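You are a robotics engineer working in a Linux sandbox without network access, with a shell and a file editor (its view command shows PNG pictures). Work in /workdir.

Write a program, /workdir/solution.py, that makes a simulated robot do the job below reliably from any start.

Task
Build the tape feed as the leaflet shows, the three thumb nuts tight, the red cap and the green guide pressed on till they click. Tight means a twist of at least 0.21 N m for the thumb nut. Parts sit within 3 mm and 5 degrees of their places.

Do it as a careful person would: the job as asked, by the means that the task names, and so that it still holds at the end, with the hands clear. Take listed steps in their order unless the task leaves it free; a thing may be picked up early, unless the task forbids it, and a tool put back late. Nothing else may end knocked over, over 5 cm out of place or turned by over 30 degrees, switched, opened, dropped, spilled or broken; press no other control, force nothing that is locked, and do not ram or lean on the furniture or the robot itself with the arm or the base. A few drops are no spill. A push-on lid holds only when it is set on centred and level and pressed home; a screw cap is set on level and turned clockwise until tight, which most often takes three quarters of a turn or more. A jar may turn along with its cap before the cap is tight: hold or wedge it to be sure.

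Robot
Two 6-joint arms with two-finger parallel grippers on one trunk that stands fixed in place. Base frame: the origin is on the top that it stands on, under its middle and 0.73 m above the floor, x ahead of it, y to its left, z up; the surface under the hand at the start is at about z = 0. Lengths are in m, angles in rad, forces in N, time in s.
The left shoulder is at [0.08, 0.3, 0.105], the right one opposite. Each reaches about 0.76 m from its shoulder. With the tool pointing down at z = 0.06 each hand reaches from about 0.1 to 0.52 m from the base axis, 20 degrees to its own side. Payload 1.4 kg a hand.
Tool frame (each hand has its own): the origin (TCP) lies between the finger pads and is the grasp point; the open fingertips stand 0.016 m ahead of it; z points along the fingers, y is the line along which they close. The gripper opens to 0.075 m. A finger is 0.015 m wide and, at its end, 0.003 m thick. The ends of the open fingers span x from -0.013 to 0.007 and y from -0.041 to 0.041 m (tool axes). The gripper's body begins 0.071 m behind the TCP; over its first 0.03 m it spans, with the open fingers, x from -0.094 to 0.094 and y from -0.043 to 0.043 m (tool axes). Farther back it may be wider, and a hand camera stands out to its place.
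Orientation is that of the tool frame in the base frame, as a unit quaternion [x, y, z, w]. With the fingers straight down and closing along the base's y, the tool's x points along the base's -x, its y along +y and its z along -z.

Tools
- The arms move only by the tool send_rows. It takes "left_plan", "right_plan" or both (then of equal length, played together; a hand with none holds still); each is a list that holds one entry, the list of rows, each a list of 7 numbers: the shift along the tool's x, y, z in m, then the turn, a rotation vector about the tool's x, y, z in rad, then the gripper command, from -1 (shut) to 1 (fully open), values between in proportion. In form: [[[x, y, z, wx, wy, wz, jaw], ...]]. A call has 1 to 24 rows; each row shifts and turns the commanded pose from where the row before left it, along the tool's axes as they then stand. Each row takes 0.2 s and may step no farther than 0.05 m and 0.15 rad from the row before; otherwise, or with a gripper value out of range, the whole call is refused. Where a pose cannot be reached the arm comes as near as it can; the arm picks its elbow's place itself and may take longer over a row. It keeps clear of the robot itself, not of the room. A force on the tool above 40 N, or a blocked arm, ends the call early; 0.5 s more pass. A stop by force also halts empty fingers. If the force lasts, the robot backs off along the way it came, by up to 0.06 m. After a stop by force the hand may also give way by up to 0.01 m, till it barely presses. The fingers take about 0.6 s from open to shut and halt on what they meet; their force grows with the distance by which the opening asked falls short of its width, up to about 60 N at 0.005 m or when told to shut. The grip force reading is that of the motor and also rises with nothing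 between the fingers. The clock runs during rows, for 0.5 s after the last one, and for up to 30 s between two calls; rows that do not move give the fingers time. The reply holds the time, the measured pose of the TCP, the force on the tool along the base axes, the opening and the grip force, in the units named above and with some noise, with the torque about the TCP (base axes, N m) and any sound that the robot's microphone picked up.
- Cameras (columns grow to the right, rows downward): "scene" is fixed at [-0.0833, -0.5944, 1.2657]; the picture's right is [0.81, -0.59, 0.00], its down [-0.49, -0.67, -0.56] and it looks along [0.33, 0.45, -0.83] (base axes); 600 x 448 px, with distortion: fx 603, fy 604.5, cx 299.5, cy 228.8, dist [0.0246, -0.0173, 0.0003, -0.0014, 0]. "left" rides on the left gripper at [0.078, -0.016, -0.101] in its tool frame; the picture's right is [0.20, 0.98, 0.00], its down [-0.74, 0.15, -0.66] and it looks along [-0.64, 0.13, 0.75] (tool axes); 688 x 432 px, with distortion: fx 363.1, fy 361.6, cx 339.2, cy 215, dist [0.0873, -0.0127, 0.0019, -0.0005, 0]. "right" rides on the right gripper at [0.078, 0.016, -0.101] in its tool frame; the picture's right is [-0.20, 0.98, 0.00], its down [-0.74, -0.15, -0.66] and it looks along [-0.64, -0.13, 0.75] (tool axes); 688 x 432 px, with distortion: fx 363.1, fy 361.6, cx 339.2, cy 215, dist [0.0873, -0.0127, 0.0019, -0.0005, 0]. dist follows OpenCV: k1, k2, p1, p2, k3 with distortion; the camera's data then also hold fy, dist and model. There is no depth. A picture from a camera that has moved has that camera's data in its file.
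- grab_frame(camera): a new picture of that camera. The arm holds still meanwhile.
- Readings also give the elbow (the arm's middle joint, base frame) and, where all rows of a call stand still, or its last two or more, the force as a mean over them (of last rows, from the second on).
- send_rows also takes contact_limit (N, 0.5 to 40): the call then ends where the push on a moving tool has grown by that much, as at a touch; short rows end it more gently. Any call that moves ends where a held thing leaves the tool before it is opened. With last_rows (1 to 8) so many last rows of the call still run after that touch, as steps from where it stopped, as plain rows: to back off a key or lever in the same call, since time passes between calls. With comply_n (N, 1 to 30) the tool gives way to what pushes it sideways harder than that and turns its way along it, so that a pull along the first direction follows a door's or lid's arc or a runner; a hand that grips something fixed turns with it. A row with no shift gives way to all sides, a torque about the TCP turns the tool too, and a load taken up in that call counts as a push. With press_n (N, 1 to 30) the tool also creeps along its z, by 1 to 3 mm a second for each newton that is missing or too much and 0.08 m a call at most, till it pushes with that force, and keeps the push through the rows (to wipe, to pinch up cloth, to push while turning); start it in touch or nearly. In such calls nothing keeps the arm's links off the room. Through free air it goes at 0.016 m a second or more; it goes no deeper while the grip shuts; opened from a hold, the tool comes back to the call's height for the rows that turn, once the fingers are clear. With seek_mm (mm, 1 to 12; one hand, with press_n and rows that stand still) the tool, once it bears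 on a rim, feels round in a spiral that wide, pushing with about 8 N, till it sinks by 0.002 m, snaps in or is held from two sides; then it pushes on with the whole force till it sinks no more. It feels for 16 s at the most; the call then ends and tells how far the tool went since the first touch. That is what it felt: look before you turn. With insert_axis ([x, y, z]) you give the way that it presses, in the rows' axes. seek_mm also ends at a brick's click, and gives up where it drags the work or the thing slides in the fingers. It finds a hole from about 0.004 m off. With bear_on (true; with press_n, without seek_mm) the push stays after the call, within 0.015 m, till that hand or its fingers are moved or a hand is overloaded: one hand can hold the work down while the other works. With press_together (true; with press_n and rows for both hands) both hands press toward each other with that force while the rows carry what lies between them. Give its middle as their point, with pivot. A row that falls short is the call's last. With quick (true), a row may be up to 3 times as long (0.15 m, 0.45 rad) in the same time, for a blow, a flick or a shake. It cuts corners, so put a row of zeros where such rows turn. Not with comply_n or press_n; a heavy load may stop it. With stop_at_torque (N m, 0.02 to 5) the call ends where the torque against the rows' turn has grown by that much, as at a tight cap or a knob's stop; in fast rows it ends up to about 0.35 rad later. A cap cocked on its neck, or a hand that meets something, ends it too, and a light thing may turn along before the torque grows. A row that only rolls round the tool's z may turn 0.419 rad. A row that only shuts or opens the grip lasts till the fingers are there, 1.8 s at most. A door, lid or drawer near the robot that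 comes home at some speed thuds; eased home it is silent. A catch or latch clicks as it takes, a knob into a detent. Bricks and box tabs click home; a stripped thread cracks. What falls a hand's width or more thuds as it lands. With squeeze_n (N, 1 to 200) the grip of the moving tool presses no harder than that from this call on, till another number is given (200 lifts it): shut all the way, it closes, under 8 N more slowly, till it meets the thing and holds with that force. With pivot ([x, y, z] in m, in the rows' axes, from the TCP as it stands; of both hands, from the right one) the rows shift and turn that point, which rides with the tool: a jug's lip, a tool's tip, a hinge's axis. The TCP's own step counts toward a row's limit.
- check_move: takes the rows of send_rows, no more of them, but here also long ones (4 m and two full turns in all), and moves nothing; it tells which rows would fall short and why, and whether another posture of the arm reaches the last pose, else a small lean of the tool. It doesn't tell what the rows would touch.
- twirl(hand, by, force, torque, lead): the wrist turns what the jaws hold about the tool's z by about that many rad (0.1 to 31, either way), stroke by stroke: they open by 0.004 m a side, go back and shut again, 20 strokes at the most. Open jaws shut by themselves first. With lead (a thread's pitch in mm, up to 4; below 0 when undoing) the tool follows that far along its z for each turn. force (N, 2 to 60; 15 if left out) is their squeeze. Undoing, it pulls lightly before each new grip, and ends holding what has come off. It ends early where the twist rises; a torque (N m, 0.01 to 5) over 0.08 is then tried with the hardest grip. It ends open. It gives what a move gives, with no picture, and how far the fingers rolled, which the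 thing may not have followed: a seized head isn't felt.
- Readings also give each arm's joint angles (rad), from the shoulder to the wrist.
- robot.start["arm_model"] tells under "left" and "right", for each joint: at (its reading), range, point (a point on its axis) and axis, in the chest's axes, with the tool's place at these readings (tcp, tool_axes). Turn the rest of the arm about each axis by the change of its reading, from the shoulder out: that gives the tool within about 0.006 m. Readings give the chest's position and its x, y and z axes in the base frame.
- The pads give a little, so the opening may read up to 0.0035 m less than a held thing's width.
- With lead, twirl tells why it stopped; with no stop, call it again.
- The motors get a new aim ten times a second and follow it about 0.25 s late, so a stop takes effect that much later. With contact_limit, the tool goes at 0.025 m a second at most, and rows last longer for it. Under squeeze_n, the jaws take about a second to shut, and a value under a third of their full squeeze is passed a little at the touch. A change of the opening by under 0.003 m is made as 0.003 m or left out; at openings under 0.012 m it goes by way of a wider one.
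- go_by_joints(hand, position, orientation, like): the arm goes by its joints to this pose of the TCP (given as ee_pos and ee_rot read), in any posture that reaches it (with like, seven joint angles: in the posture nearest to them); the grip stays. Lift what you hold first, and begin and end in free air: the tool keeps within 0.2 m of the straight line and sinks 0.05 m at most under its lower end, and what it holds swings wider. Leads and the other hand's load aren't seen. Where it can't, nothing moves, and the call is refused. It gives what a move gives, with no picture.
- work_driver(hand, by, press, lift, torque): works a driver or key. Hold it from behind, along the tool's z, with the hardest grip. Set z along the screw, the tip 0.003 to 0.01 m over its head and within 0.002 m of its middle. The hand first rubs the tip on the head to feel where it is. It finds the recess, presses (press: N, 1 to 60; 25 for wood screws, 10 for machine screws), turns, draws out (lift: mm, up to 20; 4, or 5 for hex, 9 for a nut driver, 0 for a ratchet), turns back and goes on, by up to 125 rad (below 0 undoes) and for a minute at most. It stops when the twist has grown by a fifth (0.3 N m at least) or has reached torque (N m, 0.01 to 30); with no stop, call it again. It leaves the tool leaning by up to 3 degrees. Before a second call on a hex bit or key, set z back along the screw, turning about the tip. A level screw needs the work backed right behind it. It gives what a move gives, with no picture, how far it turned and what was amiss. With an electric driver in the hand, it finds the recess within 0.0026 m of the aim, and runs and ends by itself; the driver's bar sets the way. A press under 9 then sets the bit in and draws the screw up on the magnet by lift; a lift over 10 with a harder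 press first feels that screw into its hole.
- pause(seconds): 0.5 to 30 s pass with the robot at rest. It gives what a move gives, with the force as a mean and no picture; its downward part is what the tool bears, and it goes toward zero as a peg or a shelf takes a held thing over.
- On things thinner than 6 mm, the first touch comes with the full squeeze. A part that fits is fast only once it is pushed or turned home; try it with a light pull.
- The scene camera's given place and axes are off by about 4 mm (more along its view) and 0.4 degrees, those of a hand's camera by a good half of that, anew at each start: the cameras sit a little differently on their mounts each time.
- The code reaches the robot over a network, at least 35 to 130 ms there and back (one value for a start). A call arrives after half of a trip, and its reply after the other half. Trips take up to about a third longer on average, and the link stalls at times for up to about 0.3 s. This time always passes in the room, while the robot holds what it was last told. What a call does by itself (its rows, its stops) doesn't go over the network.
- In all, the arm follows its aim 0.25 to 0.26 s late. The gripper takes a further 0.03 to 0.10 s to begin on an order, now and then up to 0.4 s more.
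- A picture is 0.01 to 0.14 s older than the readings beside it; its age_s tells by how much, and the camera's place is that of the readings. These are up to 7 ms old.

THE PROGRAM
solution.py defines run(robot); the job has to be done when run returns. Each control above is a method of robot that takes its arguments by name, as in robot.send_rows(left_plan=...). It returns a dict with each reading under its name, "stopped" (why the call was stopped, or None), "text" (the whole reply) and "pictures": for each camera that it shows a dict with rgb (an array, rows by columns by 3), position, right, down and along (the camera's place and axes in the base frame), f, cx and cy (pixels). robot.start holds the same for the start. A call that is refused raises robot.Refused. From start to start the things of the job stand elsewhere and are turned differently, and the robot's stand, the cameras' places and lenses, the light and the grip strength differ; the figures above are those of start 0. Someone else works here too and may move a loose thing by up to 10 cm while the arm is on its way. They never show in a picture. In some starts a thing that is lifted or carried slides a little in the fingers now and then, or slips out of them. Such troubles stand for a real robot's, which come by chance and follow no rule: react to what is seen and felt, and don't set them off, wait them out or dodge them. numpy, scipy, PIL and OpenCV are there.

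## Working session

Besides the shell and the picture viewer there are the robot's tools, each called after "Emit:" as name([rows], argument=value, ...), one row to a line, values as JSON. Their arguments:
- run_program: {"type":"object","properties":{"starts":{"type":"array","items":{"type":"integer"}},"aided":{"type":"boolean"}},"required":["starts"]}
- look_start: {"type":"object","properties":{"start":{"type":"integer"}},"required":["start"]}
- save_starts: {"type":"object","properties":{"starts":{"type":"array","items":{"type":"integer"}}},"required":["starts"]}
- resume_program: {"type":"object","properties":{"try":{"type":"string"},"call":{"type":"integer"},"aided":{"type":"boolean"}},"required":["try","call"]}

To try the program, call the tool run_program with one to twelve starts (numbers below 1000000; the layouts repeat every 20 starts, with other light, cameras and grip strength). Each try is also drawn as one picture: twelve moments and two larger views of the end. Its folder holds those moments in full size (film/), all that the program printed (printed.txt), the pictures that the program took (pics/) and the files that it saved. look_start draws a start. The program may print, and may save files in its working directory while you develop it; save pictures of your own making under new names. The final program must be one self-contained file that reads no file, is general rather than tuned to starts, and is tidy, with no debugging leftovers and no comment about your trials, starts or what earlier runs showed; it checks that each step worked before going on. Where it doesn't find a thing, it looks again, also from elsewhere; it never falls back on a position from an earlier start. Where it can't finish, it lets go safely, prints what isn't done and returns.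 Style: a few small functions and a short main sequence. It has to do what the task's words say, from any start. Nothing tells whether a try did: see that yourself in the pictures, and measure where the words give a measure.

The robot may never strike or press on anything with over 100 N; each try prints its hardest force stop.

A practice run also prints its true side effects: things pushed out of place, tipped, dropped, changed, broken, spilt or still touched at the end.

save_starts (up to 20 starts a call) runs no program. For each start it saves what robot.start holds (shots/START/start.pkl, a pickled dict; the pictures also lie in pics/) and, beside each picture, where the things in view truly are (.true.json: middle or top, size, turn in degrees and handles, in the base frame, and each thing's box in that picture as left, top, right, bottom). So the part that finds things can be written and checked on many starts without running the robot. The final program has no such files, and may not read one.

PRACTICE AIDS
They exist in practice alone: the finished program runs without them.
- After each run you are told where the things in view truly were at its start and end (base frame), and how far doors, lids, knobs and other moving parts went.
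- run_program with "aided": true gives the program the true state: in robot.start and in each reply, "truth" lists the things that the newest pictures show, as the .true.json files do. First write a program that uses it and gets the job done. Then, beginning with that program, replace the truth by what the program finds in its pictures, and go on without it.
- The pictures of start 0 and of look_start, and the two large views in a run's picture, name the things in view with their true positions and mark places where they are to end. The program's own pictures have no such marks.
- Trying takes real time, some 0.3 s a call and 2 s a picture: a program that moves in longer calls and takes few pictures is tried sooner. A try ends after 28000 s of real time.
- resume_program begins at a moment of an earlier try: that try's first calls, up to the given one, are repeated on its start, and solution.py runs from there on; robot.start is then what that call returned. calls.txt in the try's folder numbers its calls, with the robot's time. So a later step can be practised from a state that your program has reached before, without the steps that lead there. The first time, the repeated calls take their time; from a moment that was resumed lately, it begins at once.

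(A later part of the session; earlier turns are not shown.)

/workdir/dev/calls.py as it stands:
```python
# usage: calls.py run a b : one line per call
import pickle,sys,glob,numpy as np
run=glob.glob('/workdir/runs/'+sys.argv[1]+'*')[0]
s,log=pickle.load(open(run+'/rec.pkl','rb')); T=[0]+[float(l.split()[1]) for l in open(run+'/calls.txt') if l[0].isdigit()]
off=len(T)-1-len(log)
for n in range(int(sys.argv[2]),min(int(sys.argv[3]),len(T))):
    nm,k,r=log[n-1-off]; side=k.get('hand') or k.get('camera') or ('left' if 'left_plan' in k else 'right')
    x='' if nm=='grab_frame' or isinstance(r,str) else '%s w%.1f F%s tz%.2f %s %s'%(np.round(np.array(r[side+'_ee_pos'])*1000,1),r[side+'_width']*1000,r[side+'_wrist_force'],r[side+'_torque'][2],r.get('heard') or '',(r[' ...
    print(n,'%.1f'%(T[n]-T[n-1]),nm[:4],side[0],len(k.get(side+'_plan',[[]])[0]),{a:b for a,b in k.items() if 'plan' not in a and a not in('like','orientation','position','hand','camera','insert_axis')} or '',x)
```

Emit:
run_program(starts=[107,109,110,114,103,105,108,118], aided=true)

```text
start 107: the program ran to its end; ended at 1460 s after 686 calls; force stops 0; side effects: none; picture: runs/028_start107/film.png
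truly, at the start (base frame, m): brake ring middle [0.504, 0.275, 0.014], turned 178.0 degrees; reel platter middle [0.334, 0.401, 0.019], turned 89.0 degrees; reel cover middle [0.465, 0.415, 0.024], turned -90.0 degrees; brass spacer middle [0.498, 0.054, 0.014], turned -131.0 degrees; guide roller middle [0.304, -0.227, 0.022], turned -11.0 degrees; brass spacer middle [0.434, 0.207, 0.014], turned 0.0 degrees; rubber roller middle [0.262, -0.162, 0.022], turned -180.0 degrees; brass spacer middle [0.446, 0.173, 0.014], turned -162.0 degrees; guide roller middle [0.256, -0.097, 0.022], turned 52.0 degrees; pillar sleeve middle [0.235, 0.054, 0.019], turned 157.0 degrees; pillar sleeve middle [0.322, -0.179, 0.028], turned 36.0 degrees; roller bridge middle [0.42, -0.17, 0.029], turned -90.0 degrees; thumb nut middle [0.441, -0.011, 0.016], turned 79.0 degrees; thumb nut middle [0.508, 0.131, 0.016], turned 176.0 degrees; thumb nut middle [0.336, 0.526, 0.016], turned 117.0 degrees; tape guide middle [0.494, -0.305, 0.018], turned 163.0 degrees
truly, at the end (base frame, m): reel platter middle [0.336, 0.253, 0.04], turned 45.0 degrees; small tape reel middle [0.335, 0.253, 0.043], turned -175.0 degrees; reel cover middle [0.335, 0.253, 0.055], turned -105.0 degrees; rubber roller middle [0.325, 0.097, 0.045], turned -150.0 degrees; pillar sleeve middle [0.335, 0.167, 0.04], turned 157.0 degrees; pillar sleeve middle [0.335, 0.028, 0.04], turned 47.0 degrees; roller bridge middle [0.335, 0.096, 0.063], turned -90.0 degrees; thumb nut middle [0.335, 0.027, 0.074], turned 59.0 degrees; thumb nut middle [0.335, 0.167, 0.074], turned 127.0 degrees; thumb nut middle [0.335, 0.253, 0.077], turned 25.0 degrees; oil cap middle [0.324, 0.097, 0.075], turned -166.0 degrees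; tape guide middle [0.335, -0.007, 0.041], turned -90.0 degrees
The tape feed is built.

start 109: the program ran to its end; ended at 1363 s after 624 calls; force stops 0; side effects: none; picture: runs/028_start109/film.png
truly, at the start (base frame, m): brake ring middle [0.415, 0.225, 0.014], turned -90.0 degrees; reel platter middle [0.27, 0.365, 0.019], turned -90.0 degrees; small tape reel middle [0.401, 0.501, 0.019], turned -98.0 degrees; reel cover middle [0.415, 0.365, 0.024], turned -90.0 degrees; brass spacer middle [0.433, 0.069, 0.014], turned 26.0 degrees; guide roller middle [0.171, -0.332, 0.014], turned 81.0 degrees; brass spacer middle [0.384, 0.075, 0.014], turned -127.0 degrees; rubber roller middle [0.285, -0.145, 0.022], turned -90.0 degrees; brass spacer middle [0.425, 0.02, 0.014], turned -146.0 degrees; guide roller middle [0.285, -0.215, 0.022], turned -90.0 degrees; pillar sleeve middle [0.456, -0.13, 0.034], turned -174.0 degrees; pillar sleeve middle [0.235, -0.143, 0.028], turned -114.0 degrees; roller bridge middle [0.37, -0.22, 0.029], turned -90.0 degrees; thumb nut middle [0.43, -0.026, 0.016], turned -177.0 degrees; thumb nut middle [0.399, -0.113, 0.016], turned 99.0 degrees; thumb nut middle [0.189, 0.538, 0.009], turned 146.0 degrees
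truly, at the end (base frame, m): reel platter middle [0.284, 0.203, 0.04], turned -105.0 degrees; small tape reel middle [0.284, 0.203, 0.043], turned -145.0 degrees; reel cover middle [0.285, 0.203, 0.055], turned -90.0 degrees; rubber roller middle [0.274, 0.048, 0.045], turned -122.0 degrees; pillar sleeve middle [0.284, -0.023, 0.04], turned -157.0 degrees; roller bridge middle [0.285, 0.046, 0.063], turned -90.0 degrees; thumb nut middle [0.285, 0.117, 0.074], turned -118.0 degrees; thumb nut middle [0.285, -0.023, 0.074], turned 127.0 degrees; thumb nut middle [0.285, 0.203, 0.077], turned -9.0 degrees; oil cap middle [0.274, 0.047, 0.075], turned -1.0 degrees; tape guide middle [0.285, -0.057, 0.041], turned -90.0 degrees
Trying anew: the guide roller has slid in the fingers.
The tape feed is built.

start 110: the program ran to its end; ended at 1309 s after 609 calls; force stops 0; side effects: none; picture: runs/028_start110/film.png
truly, at the start (base frame, m): brake ring middle [0.493, 0.321, 0.014], turned -158.0 degrees; reel platter middle [0.301, 0.424, 0.019], turned 11.0 degrees; small tape reel middle [0.448, 0.625, 0.017], turned -105.0 degrees; reel cover middle [0.502, 0.442, 0.024], turned 57.0 degrees; brass spacer middle [0.441, 0.103, 0.014], turned -47.0 degrees; guide roller middle [0.331, -0.339, 0.018], turned 88.0 degrees; brass spacer middle [0.505, 0.174, 0.014], turned 5.0 degrees; rubber roller middle [0.239, -0.148, 0.018], turned -111.0 degrees; brass spacer middle [0.494, 0.109, 0.014], turned -89.0 degrees; guide roller middle [0.335, -0.165, 0.022], turned -90.0 degrees; pillar sleeve middle [0.325, -0.127, 0.028], turned 101.0 degrees; pillar sleeve middle [0.288, -0.141, 0.028], turned -81.0 degrees; roller bridge middle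 [0.42, -0.17, 0.029], turned -90.0 degrees; thumb nut middle [0.441, 0.021, 0.016], turned 85.0 degrees; thumb nut middle [0.28, 0.622, 0.012], turned 88.0 degrees; oil cap middle [0.264, -0.246, 0.017], turned -180.0 degrees
truly, at the end (base frame, m): reel platter middle [0.334, 0.253, 0.04], turned -5.0 degrees; small tape reel middle [0.334, 0.253, 0.043], turned 91.0 degrees; reel cover middle [0.335, 0.253, 0.055], turned 26.0 degrees; rubber roller middle [0.323, 0.098, 0.045], turned -20.0 degrees; guide roller middle [0.346, 0.062, 0.045], turned -104.0 degrees; pillar sleeve middle [0.334, 0.168, 0.04], turned -21.0 degrees; roller bridge middle [0.334, 0.097, 0.063], turned -90.0 degrees; thumb nut middle [0.335, 0.253, 0.077], turned 45.0 degrees; thumb nut middle [0.335, 0.167, 0.074], turned 82.0 degrees; thumb nut middle [0.335, 0.027, 0.074], turned 43.0 degrees; oil cap middle [0.324, 0.097, 0.075], turned 135.0 degrees
The tape feed is built.

start 114: the program ran to its end; ended at 1139 s after 528 calls; force stops 0; side effects: none; picture: runs/028_start114/film.png
truly, at the start (base frame, m): brake ring middle [0.387, 0.242, 0.014], turned 112.0 degrees; reel platter middle [0.27, 0.465, 0.019], turned -90.0 degrees; small tape reel middle [0.338, 0.631, 0.019], turned -171.0 degrees; reel cover middle [0.415, 0.465, 0.024], turned -90.0 degrees; brass spacer middle [0.376, 0.126, 0.014], turned -122.0 degrees; guide roller middle [0.357, -0.268, 0.022], turned 102.0 degrees; brass spacer middle [0.461, 0.148, 0.014], turned -118.0 degrees; rubber roller middle [0.285, -0.045, 0.022], turned -90.0 degrees; brass spacer middle [0.389, 0.178, 0.014], turned -179.0 degrees; guide roller middle [0.268, -0.125, 0.022], turned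 -162.0 degrees; pillar sleeve middle [0.242, -0.002, 0.028], turned 133.0 degrees; pillar sleeve middle [0.236, -0.072, 0.028], turned 143.0 degrees; roller bridge middle [0.37, -0.12, 0.029], turned -90.0 degrees; thumb nut middle [0.45, 0.069, 0.016], turned 139.0 degrees; thumb nut middle [0.446, -0.016, 0.016], turned 2.0 degrees; thumb nut middle [0.235, 0.642, 0.016], turned 109.0 degrees
truly, at the end (base frame, m): reel platter middle [0.285, 0.303, 0.04], turned -106.0 degrees; small tape reel middle [0.285, 0.303, 0.043], turned 110.0 degrees; reel cover middle [0.284, 0.303, 0.055], turned -76.0 degrees; rubber roller middle [0.273, 0.147, 0.045], turned 15.0 degrees; pillar sleeve middle [0.285, 0.217, 0.04], turned 134.0 degrees; pillar sleeve middle [0.284, 0.077, 0.04], turned 129.0 degrees; roller bridge middle [0.286, 0.146, 0.063], turned -90.0 degrees; thumb nut middle [0.285, 0.217, 0.074], turned -37.0 degrees; thumb nut middle [0.285, 0.077, 0.074], turned -40.0 degrees; thumb nut middle [0.285, 0.303, 0.077], turned -175.0 degrees; oil cap middle [0.274, 0.147, 0.075], turned -136.0 degrees; tape guide middle [0.285, 0.043, 0.041], turned -90.0 degrees; tape feed base middle [0.285, 0.195, 0.044], turned -90.0 degrees; tape feed board middle [0.338, 0.195, 0.014], turned -90.0 degrees
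The tape feed is built.

start 103: the program ran to its end; ended at 1178 s after 535 calls; force stops 0; side effects: none; picture: runs/028_start103/film.png
truly, at the start (base frame, m): brake ring middle [0.443, 0.318, 0.014], turned 149.0 degrees; reel platter middle [0.211, 0.456, 0.019], turned -69.0 degrees; small tape reel middle [0.19, 0.665, 0.016], turned -177.0 degrees; reel cover middle [0.415, 0.465, 0.024], turned -90.0 degrees; brass spacer middle [0.375, 0.101, 0.014], turned 9.0 degrees; guide roller middle [0.318, -0.19, 0.022], turned -90.0 degrees; brass spacer middle [0.442, 0.215, 0.014], turned -63.0 degrees; rubber roller middle [0.204, -0.096, 0.022], turned -175.0 degrees; brass spacer middle [0.461, 0.069, 0.014], turned -117.0 degrees; guide roller middle [0.285, -0.115, 0.022], turned -90.0 degrees; pillar sleeve middle [0.308, -0.079, 0.028], turned -4.0 degrees; pillar sleeve middle [0.42, -0.08, 0.034], turned -114.0 degrees; roller bridge middle [0.37, -0.12, 0.029], turned -90.0 degrees; thumb nut middle [0.264, -0.019, 0.016], turned -118.0 degrees; thumb nut middle [0.391, 0.052, 0.016], turned -84.0 degrees; thumb nut middle [0.208, 0.567, 0.016], turned -135.0 degrees
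truly, at the end (base frame, m): reel platter middle [0.285, 0.303, 0.04], turned -71.0 degrees; reel cover middle [0.285, 0.303, 0.055], turned -91.0 degrees; guide roller middle [0.296, 0.113, 0.045], turned -56.0 degrees; rubber roller middle [0.274, 0.147, 0.045], turned -70.0 degrees; roller bridge middle [0.284, 0.146, 0.063], turned -90.0 degrees; thumb nut middle [0.285, 0.077, 0.074], turned -87.0 degrees; thumb nut middle [0.285, 0.217, 0.074], turned 93.0 degrees; thumb nut middle [0.285, 0.303, 0.077], turned 115.0 degrees; oil cap middle [0.274, 0.147, 0.075], turned -27.0 degrees; tape guide middle [0.285, 0.043, 0.041], turned -87.0 degrees; tape feed base middle [0.285, 0.195, 0.044], turned -90.0 degrees; tape feed board middle [0.338, 0.195, 0.014], turned -90.0 degrees
The tape feed is built.

start 105: the program ran to its end; ended at 1529 s after 719 calls; force stops 0; side effects: none; picture: runs/028_start105/film.png
truly, at the start (base frame, m): brake ring middle [0.434, 0.206, 0.014], turned -164.0 degrees; reel platter middle [0.27, 0.365, 0.019], turned -90.0 degrees; small tape reel middle [0.386, 0.526, 0.019], turned 172.0 degrees; reel cover middle [0.415, 0.365, 0.024], turned -90.0 degrees; brass spacer middle [0.384, 0.157, 0.014], turned -55.0 degrees; guide roller middle [0.173, -0.294, 0.014], turned 86.0 degrees; brass spacer middle [0.441, 0.117, 0.014], turned -5.0 degrees; rubber roller middle [0.22, -0.163, 0.022], turned 128.0 degrees; brass spacer middle [0.403, 0.286, 0.014], turned -156.0 degrees; guide roller middle [0.211, -0.106, 0.022], turned -96.0 degrees; pillar sleeve middle [0.303, -0.181, 0.028], turned -91.0 degrees; pillar sleeve middle [0.44, -0.137, 0.034], turned -20.0 degrees; roller bridge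 middle [0.37, -0.22, 0.029], turned -90.0 degrees; thumb nut middle [0.389, -0.093, 0.016], turned -57.0 degrees; thumb nut middle [0.19, 0.488, 0.009], turned 164.0 degrees; oil cap middle [0.449, -0.373, 0.017], turned 115.0 degrees
truly, at the end (base frame, m): reel platter middle [0.284, 0.203, 0.04], turned -129.0 degrees; small tape reel middle [0.284, 0.203, 0.043], turned 31.0 degrees; reel cover middle [0.284, 0.203, 0.055], turned -91.0 degrees; rubber roller middle [0.274, 0.047, 0.045], turned 128.0 degrees; pillar sleeve middle [0.285, -0.024, 0.04], turned 45.0 degrees; roller bridge middle [0.286, 0.048, 0.063], turned -90.0 degrees; thumb nut middle [0.285, 0.203, 0.077], turned -178.0 degrees; oil cap middle [0.449, -0.373, 0.017], turned 115.0 degrees; tape guide middle [0.22, -0.34, 0.018], turned 33.0 degrees
Trying anew: the green guide does not lie as expected.
Trying anew: stopped in row 4 (left hand): the held thing left the tool; the commanded pose is now the measured one.
Trying anew: the thumb nut is not in the fingers.
Trying anew: stopped in row 5 (right hand): the held thing left the tool; the commanded pose is now the measured one.
Trying anew: the thumb nut is not in the fingers.
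Trying anew: there is no way to the thumb nut.
Trying anew: there is no way to the thumb nut.
Trying anew: there is no way to the thumb nut.
Trying anew: there is no way to the thumb nut.
Trying anew: there is no way to the thumb nut.
Trying anew: there is no way to the thumb nut.
Trying anew: there is no way to the thumb nut.
Trying anew: there is no way to the thumb nut.
Trying anew: there is no way to the thumb nut.
Trying anew: there is no way to the thumb nut.
Trying anew: there is no way to the thumb nut.
Trying anew: there is no way to the thumb nut.
Trying anew: there is no way to the thumb nut.
Trying anew: there is no way to the thumb nut.
Trying anew: there is no way to the thumb nut.
Trying anew: there is no way to the thumb nut.
Trying anew: there is no way to the thumb nut.
Trying anew: there is no way to the thumb nut.
Trying anew: there is no way to the thumb nut.
Trying anew: there is no way to the thumb nut.
Trying anew: there is no way to the thumb nut.
Not built in: thumb nut, green guide, red cap.

start 108: the program ran to its end; ended at 1178 s after 560 calls; force stops 0; side effects: none; picture: runs/028_start108/film.png
truly, at the start (base frame, m): brake ring middle [0.43, 0.237, 0.014], turned 50.0 degrees; reel platter middle [0.27, 0.365, 0.019], turned -90.0 degrees; small tape reel middle [0.251, 0.567, 0.018], turned 90.0 degrees; reel cover middle [0.417, 0.377, 0.024], turned 83.0 degrees; brass spacer middle [0.456, 0.124, 0.014], turned -13.0 degrees; guide roller middle [0.228, -0.298, 0.022], turned 123.0 degrees; brass spacer middle [0.395, -0.069, 0.014], turned -165.0 degrees; rubber roller middle [0.24, -0.18, 0.022], turned -10.0 degrees; brass spacer middle [0.46, 0.169, 0.014], turned 135.0 degrees; guide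 roller middle [0.311, -0.161, 0.022], turned 93.0 degrees; pillar sleeve middle [0.452, -0.137, 0.034], turned 23.0 degrees; pillar sleeve middle [0.186, 0.003, 0.019], turned 141.0 degrees; roller bridge middle [0.37, -0.22, 0.029], turned -90.0 degrees; thumb nut middle [0.39, 0.034, 0.016], turned 12.0 degrees; thumb nut middle [0.315, -0.118, 0.016], turned -176.0 degrees; thumb nut middle [0.208, 0.482, 0.016], turned -169.0 degrees
truly, at the end (base frame, m): reel platter middle [0.285, 0.203, 0.04], turned -74.0 degrees; small tape reel middle [0.285, 0.203, 0.043], turned 55.0 degrees; reel cover middle [0.284, 0.204, 0.055], turned 52.0 degrees; rubber roller middle [0.274, 0.047, 0.045], turned 5.0 degrees; pillar sleeve middle [0.284, -0.023, 0.04], turned 82.0 degrees; pillar sleeve middle [0.284, 0.117, 0.04], turned 174.0 degrees; roller bridge middle [0.285, 0.048, 0.063], turned -90.0 degrees; thumb nut middle [0.285, 0.118, 0.074], turned 0.0 degrees; thumb nut middle [0.285, -0.022, 0.074], turned 5.0 degrees; thumb nut middle [0.285, 0.204, 0.077], turned 106.0 degrees; oil cap middle [0.274, 0.048, 0.075], turned 46.0 degrees; tape guide middle [0.285, -0.056, 0.041], turned -88.0 degrees
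The tape feed is built.

start 118: the program ran to its end; ended at 1254 s after 588 calls; force stops 0; side effects: none; picture: runs/028_start118/film.png
truly, at the start (base frame, m): brake ring middle [0.493, 0.367, 0.014], turned 149.0 degrees; reel platter middle [0.237, 0.526, 0.017], turned -156.0 degrees; small tape reel middle [0.438, 0.646, 0.019], turned -86.0 degrees; reel cover middle [0.465, 0.465, 0.024], turned -90.0 degrees; brass spacer middle [0.429, 0.172, 0.014], turned 10.0 degrees; guide roller middle [0.438, -0.261, 0.022], turned -96.0 degrees; brass spacer middle [0.486, 0.024, 0.014], turned -137.0 degrees; rubber roller middle [0.234, 0.091, 0.017], turned -47.0 degrees; brass spacer middle [0.435, 0.356, 0.014], turned 168.0 degrees; guide roller middle [0.335, -0.115, 0.022], turned -90.0 degrees; pillar sleeve middle [0.495, -0.132, 0.034], turned -143.0 degrees; pillar sleeve middle [0.278, -0.133, 0.028], turned 180.0 degrees; roller bridge middle [0.42, -0.12, 0.029], turned -90.0 degrees; thumb nut middle [0.444, 0.274, 0.016], turned 180.0 degrees; thumb nut middle [0.499, 0.148, 0.016], turned 55.0 degrees; thumb nut middle [0.283, 0.65, 0.016], turned -4.0 degrees
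truly, at the end (base frame, m): reel platter middle [0.335, 0.303, 0.04], turned 97.0 degrees; small tape reel middle [0.334, 0.303, 0.043], turned -163.0 degrees; reel cover middle [0.335, 0.303, 0.055], turned -106.0 degrees; guide roller middle [0.346, 0.112, 0.045], turned -22.0 degrees; rubber roller middle [0.324, 0.147, 0.045], turned 179.0 degrees; guide roller middle [0.345, 0.182, 0.045], turned -76.0 degrees; pillar sleeve middle [0.334, 0.077, 0.04], turned -107.0 degrees; roller bridge middle [0.334, 0.146, 0.063], turned -90.0 degrees; thumb nut middle [0.335, 0.217, 0.074], turned -44.0 degrees; thumb nut middle [0.335, 0.077, 0.074], turned 84.0 degrees; thumb nut middle [0.335, 0.303, 0.077], turned -103.0 degrees; oil cap middle [0.324, 0.147, 0.075], turned -117.0 degrees; tape guide middle [0.335, 0.043, 0.041], turned -90.0 degrees; tape feed base middle [0.335, 0.195, 0.044], turned -90.0 degrees; tape feed board middle [0.388, 0.195, 0.014], turned -90.0 degrees
The tape feed is built.
```

```bash
cd /workdir; grep -n "thumb nut cost" runs/028_start105/log.txt | head; awk '/thumb nut cost/{f=1} f' runs/028_start105/log.txt | grep -v "align" | head -120 | cut -c1-260
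```

```text
233:#389 t783 wall879 thumb nut cost 0.8 left at [-91. 396.] yaw 0 lean 13 lift 2.3 op 45 sl 0.67 | at [  0. 108.] yaw 45 lean 0 lift 0.0 op 36 sl 0.31  
247:#444 t934 wall1167 thumb nut cost 0.5 left at [ 160. -104.] yaw -135 lean 0 lift 0.0 op 45 sl 0.18 | at [ 0. 22.] yaw -90 lean 0 lift 0.0 op 36 sl 0.31  
257:#459 t965 wall1193 thumb nut cost 1.1 left at [ 160. -104.] yaw 75 lean 0 lift 0.0 op 45 sl 0.07 | at [ 0. 22.] yaw -45 lean 0 lift 0.0 op 36 sl 0.31  
272:#518 t1131 wall1437 thumb nut cost 0.4 right at [ 104. -190.] yaw -60 lean 0 lift 0.0 op 45 sl 0.47 | at [   0. -118.] yaw -45 lean 0 lift 0.0 op 36 sl 0.29  
#389 t783 wall879 thumb nut cost 0.8 left at [-91. 396.] yaw 0 lean 13 lift 2.3 op 45 sl 0.67 | at [  0. 108.] yaw 45 lean 0 lift 0.0 op 36 sl 0.31  
  close: moved [-2.8 -1.7 -0.2] score 0.88 lift 1.2 op 45 est-true [ 1.   1.1 -0.7] tilt 15/13
     settle x1 [-1.2  0.6  1.9] bias [ 0.3  3.5  0.8 -2.2 -3.   1. ]
  #400 gripped: w 26.9 hold-nominal [-0.6  0.  -2. ]
     in hand [ 0.2 -0.  -0. ] [-0.2  0.6 -0. ] sup 0.67 est-true [ 0.6 -1.   0.7] tilt 1/1
     settle x2 [-0.   0.6 -1.4] bias [ 1.2  0.8 -3.4  0.4  0.2  1.5]
  #407 lower to 3.3 [ 0.6 -0.9  4.7] F [0.2, 0.0, 4.5] w 26.9
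  #408 SPIRAL True [ 0.5 -0.8 -2.6]
  #411 thread True
  #440 tight True [0.04, 0.05, 0.04, 0.0, 0.0, 0.07, 0.03, 0.03, 0.03, 0.02, 0.0, 0.0, 0.0, 0.07, 0.02, 0.04, 0.22, 0.2, 0.37, 0.37]
  #443 seat [0.3 0.1 0.7] lean 0.3 sup 0.66 est-true [0.3 0.1 0.7] tilt 0/0
#444 t934 wall1167 thumb nut cost 0.5 left at [ 160. -104.] yaw -135 lean 0 lift 0.0 op 45 sl 0.18 | at [ 0. 22.] yaw -90 lean 0 lift 0.0 op 36 sl 0.31  
  close: moved [ 0.8 -3.3 -0.2] score 0.89 lift 0.0 op 45 est-true [ 1.3 -2.  -0.3] tilt 0/0
     settle x2 [ 0.6 -0.7 -0.3] bias [ 0.8 -1.3 -0.3  6.8  0.2  0. ]
  #452 gripped: w 26.9 hold-nominal [ 0.1  0.1 -8.7]
   #453 send_rows {'stopped': 'stopped in row 4 (left hand): the held thing left the tool; the commanded pose is now the measured one'}
Trying anew: stopped in row 4 (left hand): the held thing left the tool; the commanded pose is now the measured one.
Trying anew: the thumb nut is not in the fingers.
  #456 PEER [ 172.3 -117.3    9.2] 20
#459 t965 wall1193 thumb nut cost 1.1 left at [ 160. -104.] yaw 75 lean 0 lift 0.0 op 45 sl 0.07 | at [ 0. 22.] yaw -45 lean 0 lift 0.0 op 36 sl 0.31  
  close: moved [-2.4  0.  -0.2] score 0.90 lift 0.0 op 45 est-true [ 0.7 -0.5 -0.1] tilt 0/0
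     settle x2 [-0.5 -0.1  1.4] bias [-0.4  1.2  0.4 -0.8 -0.1 -1.6]
  #476 gripped: w 27.6 hold-nominal [ 0.1  0.5 -3.2]
     in hand [1.9 0.1 1.1] [ 0.   1.5 -0. ] sup 0.90 est-true [ 0.  -0.1 -0.4] tilt 1/1
     settle x2 [-0.1 -0.3 -1. ] bias [-0.4 -1.2 -1.5 -1.6  0.1 -1.4]
  #484 lower to 3.0 [-0.5  0.   3.8] F [1.0, 0.2, 3.1] w 27.6
  #487 thread True
  #514 tight True [0.02, 0.0, -0.01, 0.02, -0.01, -0.04, -0.01, 0.08, 0.05, 0.04, 0.03, 0.07, 0.04, 0.02, -0.04, 0.04, 0.05, 0.44]
  #517 seat [-0.4 -0.4  0.5] lean 0.6 sup 0.79 est-true [-0.4 -0.4  0.5] tilt 1/0
#518 t1131 wall1437 thumb nut cost 0.4 right at [ 104. -190.] yaw -60 lean 0 lift 0.0 op 45 sl 0.47 | at [   0. -118.] yaw -45 lean 0 lift 0.0 op 36 sl 0.29  
  close: moved [ 0.2  1.2 -0.2] score 0.91 lift 0.0 op 45 est-true [ 0.3 -0.4 -0.6] tilt 0/0
     settle x1 [-0.   0.2  0.9] bias [-0.1  1.5 -0.7  0.8 -0.8  0.1]
  #528 gripped: w 27.6 hold-nominal [ 0.1 -0.2  0.2]
   #531 send_rows {'stopped': 'stopped in row 5 (right hand): the held thing left the tool; the commanded pose is now the measured one'}
Trying anew: stopped in row 5 (right hand): the held thing left the tool; the commanded pose is now the measured one.
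Trying anew: the thumb nut is not in the fingers.
  #534 PEER [  90.3 -186.2    9.2] 20
  #537 PEER [ 100. -150.    0.] 20
  #540 PEER [ 100. -300.    0.] 20
  #543 PEER [   0. -118.   74.] 20
  #546 seat NONE
  #546 PEER [100.  -0.   0.] 20
  #549 PEER [-130. -150.    0.] 20
  #552 PEER [-130. -300.    0.] 20
  #555 PEER [ 100. -450.    0.] 20
  #558 PEER [-130.   -0.    0.] 20
  #561 PEER [100. 150.   0.] 20
  #568 PEER [-130. -450.    0.] 20
  #572 PEER [-130.  150.    0.] 20
  #579 PEER [100. 300.   0.] 20
  #585 PEER [-130.  300.    0.] 20
  #588 PEER [100. 450.   0.] 20
  #591 PEER [-130.  450.    0.] 20
Trying anew: there is no way to the thumb nut.
  #594 PEER [  90.3 -186.2    9.2] 0
  #599 PEER [ 132.8 -156.6   16.1] 0
Trying anew: there is no way to the thumb nut.
  #602 PEER [  90.3 -186.2    9.2] 35
  #605 PEER [ 130.9 -156.9   15.8] 35
Trying anew: there is no way to the thumb nut.
  #608 PEER [  90.3 -186.2    9.2] 20
  #611 PEER [ 129.2 -158.2   16. ] 20
Trying anew: there is no way to the thumb nut.
  #614 PEER [  90.3 -186.2    9.2] 0
  #617 PEER [ 131.1 -158.9   15.9] 0
Trying anew: there is no way to the thumb nut.
  #620 PEER [  90.3 -186.2    9.2] 35
  #623 PEER [ 131.3 -157.3   15.7] 35
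Trying anew: there is no way to the thumb nut.
  #626 PEER [  90.3 -186.2    9.2] 20
  #629 PEER [ 129.6 -158.8   15.1] 20
Trying anew: there is no way to the thumb nut.
  #632 PEER [  90.3 -186.2    9.2] 0
  #635 PEER [ 131.7 -158.2   15.2] 0
Trying anew: there is no way to the thumb nut.
  #638 PEER [  90.3 -186.2    9.2] 35
  #641 PEER [ 131.4 -157.5   15. ] 35
Trying anew: there is no way to the thumb nut.
  #644 PEER [  90.3 -186.2    9.2] 20
  #647 PEER [ 132.7 -158.1   14.9] 20
Trying anew: there is no way to the thumb nut.
  #650 PEER [  90.3 -186.2    9.2] 0
  #653 PEER [ 132.1 -158.1   14.8] 0
Trying anew: there is no way to the thumb nut.
  #656 PEER [  90.3 -186.2    9.2] 35
  #659 PEER [ 131.  -156.9   15.8] 35
Trying anew: there is no way to the thumb nut.
  #662 PEER [  90.3 -186.2    9.2] 20
  #665 PEER [ 129.1 -158.9   15.2] 20
Trying anew: there is no way to the thumb nut.
  #668 PEER [  90.3 -186.2    9.2] 0
  #671 PEER [ 131.7 -158.1   15.2] 0
Trying anew: there is no way to the thumb nut.
  #674 PEER [  90.3 -186.2    9.2] 35
  #677 PEER [ 131.3 -157.2   15.8] 35
Trying anew: there is no way to the thumb nut.
  #680 PEER [  90.3 -186.2    9.2] 20
  #683 PEER [ 128.8 -158.5   15.1] 20
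Trying anew: there is no way to the thumb nut.
  #686 PEER [  90.3 -186.2    9.2] 0
  #689 PEER [ 131.5 -158.3   15.2] 0
Trying anew: there is no way to the thumb nut.
  #692 PEER [  90.3 -186.2    9.2] 35
  #695 PEER [ 131.4 -157.6   15. ] 35
Trying anew: there is no way to the thumb nut.
  #698 PEER [  90.3 -186.2    9.2] 20
  #701 PEER [ 130.6 -158.5   14.6] 20
Trying anew: there is no way to the thumb nut.
  #704 PEER [  90.3 -186.2    9.2] 0
  #707 PEER [ 132.2 -158.1   14.6] 0
Trying anew: there is no way to the thumb nut.
  #710 PEER [  90.3 -186.2    9.2] 35
  #713 PEER [ 131.2 -157.1   15.9] 35
Trying anew: there is no way to the thumb nut.
Not built in: thumb nut, green guide, red cap.
cpu 284 wall 1788
```

View /workdir/runs/028_start105/film.png

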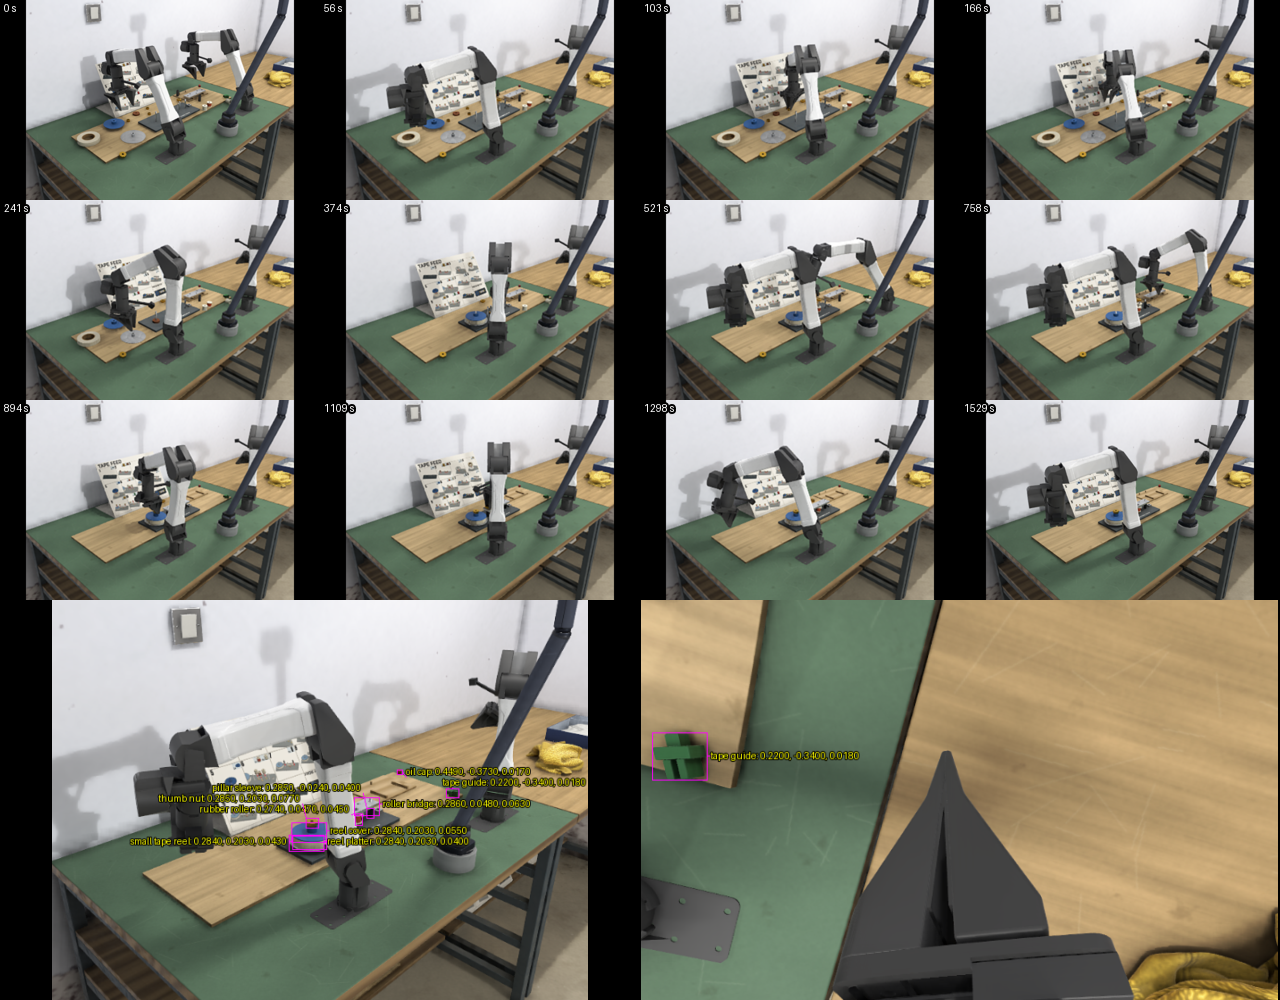

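```bash
cd /workdir/dev; export OMP_NUM_THREADS=1 OPENBLAS_NUM_THREADS=1; cat sv.py | head -40; python3 sv.py 028_start105 0 1 537 602 608 611; python3 calls.py 028_start105 525 534 | cut -c1-250; python3 calls.py 028_start105 446 456 | cut -c1-250
```

```text
# usage: sv.py run half scale n n n ...  -> tmp/a.png crops round the tool's pad (half=0: whole picture)
from lib import *
run=glob.glob('/workdir/runs/'+sys.argv[1]+'*')[0]; half=int(sys.argv[2]); sc=float(sys.argv[3]); ns=[int(a) for a in sys.argv[4:]]
V=run_views(run,ns); ims=[]
for n in ns:
    v=V[n]; allb=placed(FIXTURE)+bodies_of(v.built)
    im=overlay(v,allb if not os.environ.get('NO') else [],bodies_of(v.held+v.loose),scale=sc,col=(255,255,0),gamma=.7)
    if not os.environ.get('NO'): overlay(v,bodies_of(v.held+v.loose),allb,scale=sc,im=im)
    if half: im=crop(v,im,(v.tool@pose((0,0,float(os.environ.get('Z',.025)))))[:3,3],half,sc).copy()
    cv2.putText(im,str(n),(5,20),0,.7,(0,0,255),2); ims.append(im)
cols=max(1,min(len(ims),1500//ims[0].shape[1]))
while len(ims)%cols: ims.append(np.zeros_like(ims[0]))
cv2.imwrite('/workdir/tmp/a.png',np.vstack([np.hstack(ims[i:i+cols]) for i in range(0,len(ims),cols)]))
525 3.0 send r 9  [388.2 -85.7  67.7] w45.1 F[-0.4, 0.0, -0.3] tz-0.03  
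526 1.7 send r 6  [388.  -85.6  41.2] w45.1 F[-0.5, 0.2, 0.1] tz0.01  
527 1.4 send r 4  [386.9 -86.   31.2] w45.1 F[-1.7, -0.5, -0.4] tz0.00  
528 1.1 send r 2 {'squeeze_n': 55} [387.2 -85.7  31.4] w27.6 F[-0.5, -0.2, 0.6] tz0.02  
529 1.8 send r 6  [385.9 -86.9  57.4] w27.6 F[-1.4, -1.1, 0.2] tz-0.01  
530 0.8 go_b r 0  [386.  -86.6  57.3] w27.6 F[0.6, 0.0, -0.6] tz0.04  
531 1.8 send r 24  [373.6 -83.9  97.1] w0.0 F[-1.4, -1.4, -1.4] tz-0.02  stopped in row 5 (right hand): the held thing left the tool; the comma
532 0.7 go_b r 0  [374.  -84.   96.5] w0.0 F[0.0, 0.4, -0.1] tz0.02  
533 1.6 send r 4  [374.  -84.   96.4] w36.0 F[0.2, -0.6, -0.3] tz0.06  
446 4.6 send l 18  [454.5 -44.5  98.6] w44.8 F[0.0, 0.2, 1.2] tz0.01  
447 0.0 grab l 0  
448 3.6 send l 9  [440.4 -32.7  71.2] w44.8 F[-0.3, -0.3, 0.4] tz-0.03  
449 2.4 send l 9  [438.4 -32.1  71.7] w44.8 F[-0.4, 1.0, -1.1] tz-0.02  
450 1.8 send l 6  [435.2 -29.1  38.6] w44.8 F[0.0, -1.0, 0.5] tz0.00  
451 1.3 send l 4  [438.8 -32.5  44.9] w44.8 F[-3.3, 2.4, -0.5] tz0.01  
452 1.2 send l 2 {'squeeze_n': 55} [438.6 -32.5  45.3] w26.9 F[-1.4, 1.9, -0.5] tz0.02  
453 1.1 send l 6  [449.3 -42.3  78. ] w0.0 F[0.6, 0.0, -0.2] tz0.01  stopped in row 4 (left hand): the held thing left the tool; the comman
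454 0.8 go_b l 0  [448.8 -41.8  73.2] w0.0 F[-1.1, 1.2, -0.7] tz0.03  
455 1.7 send l 4  [448.7 -42.1  73.3] w36.0 F[0.4, -0.3, -0.5] tz-0.01  
```

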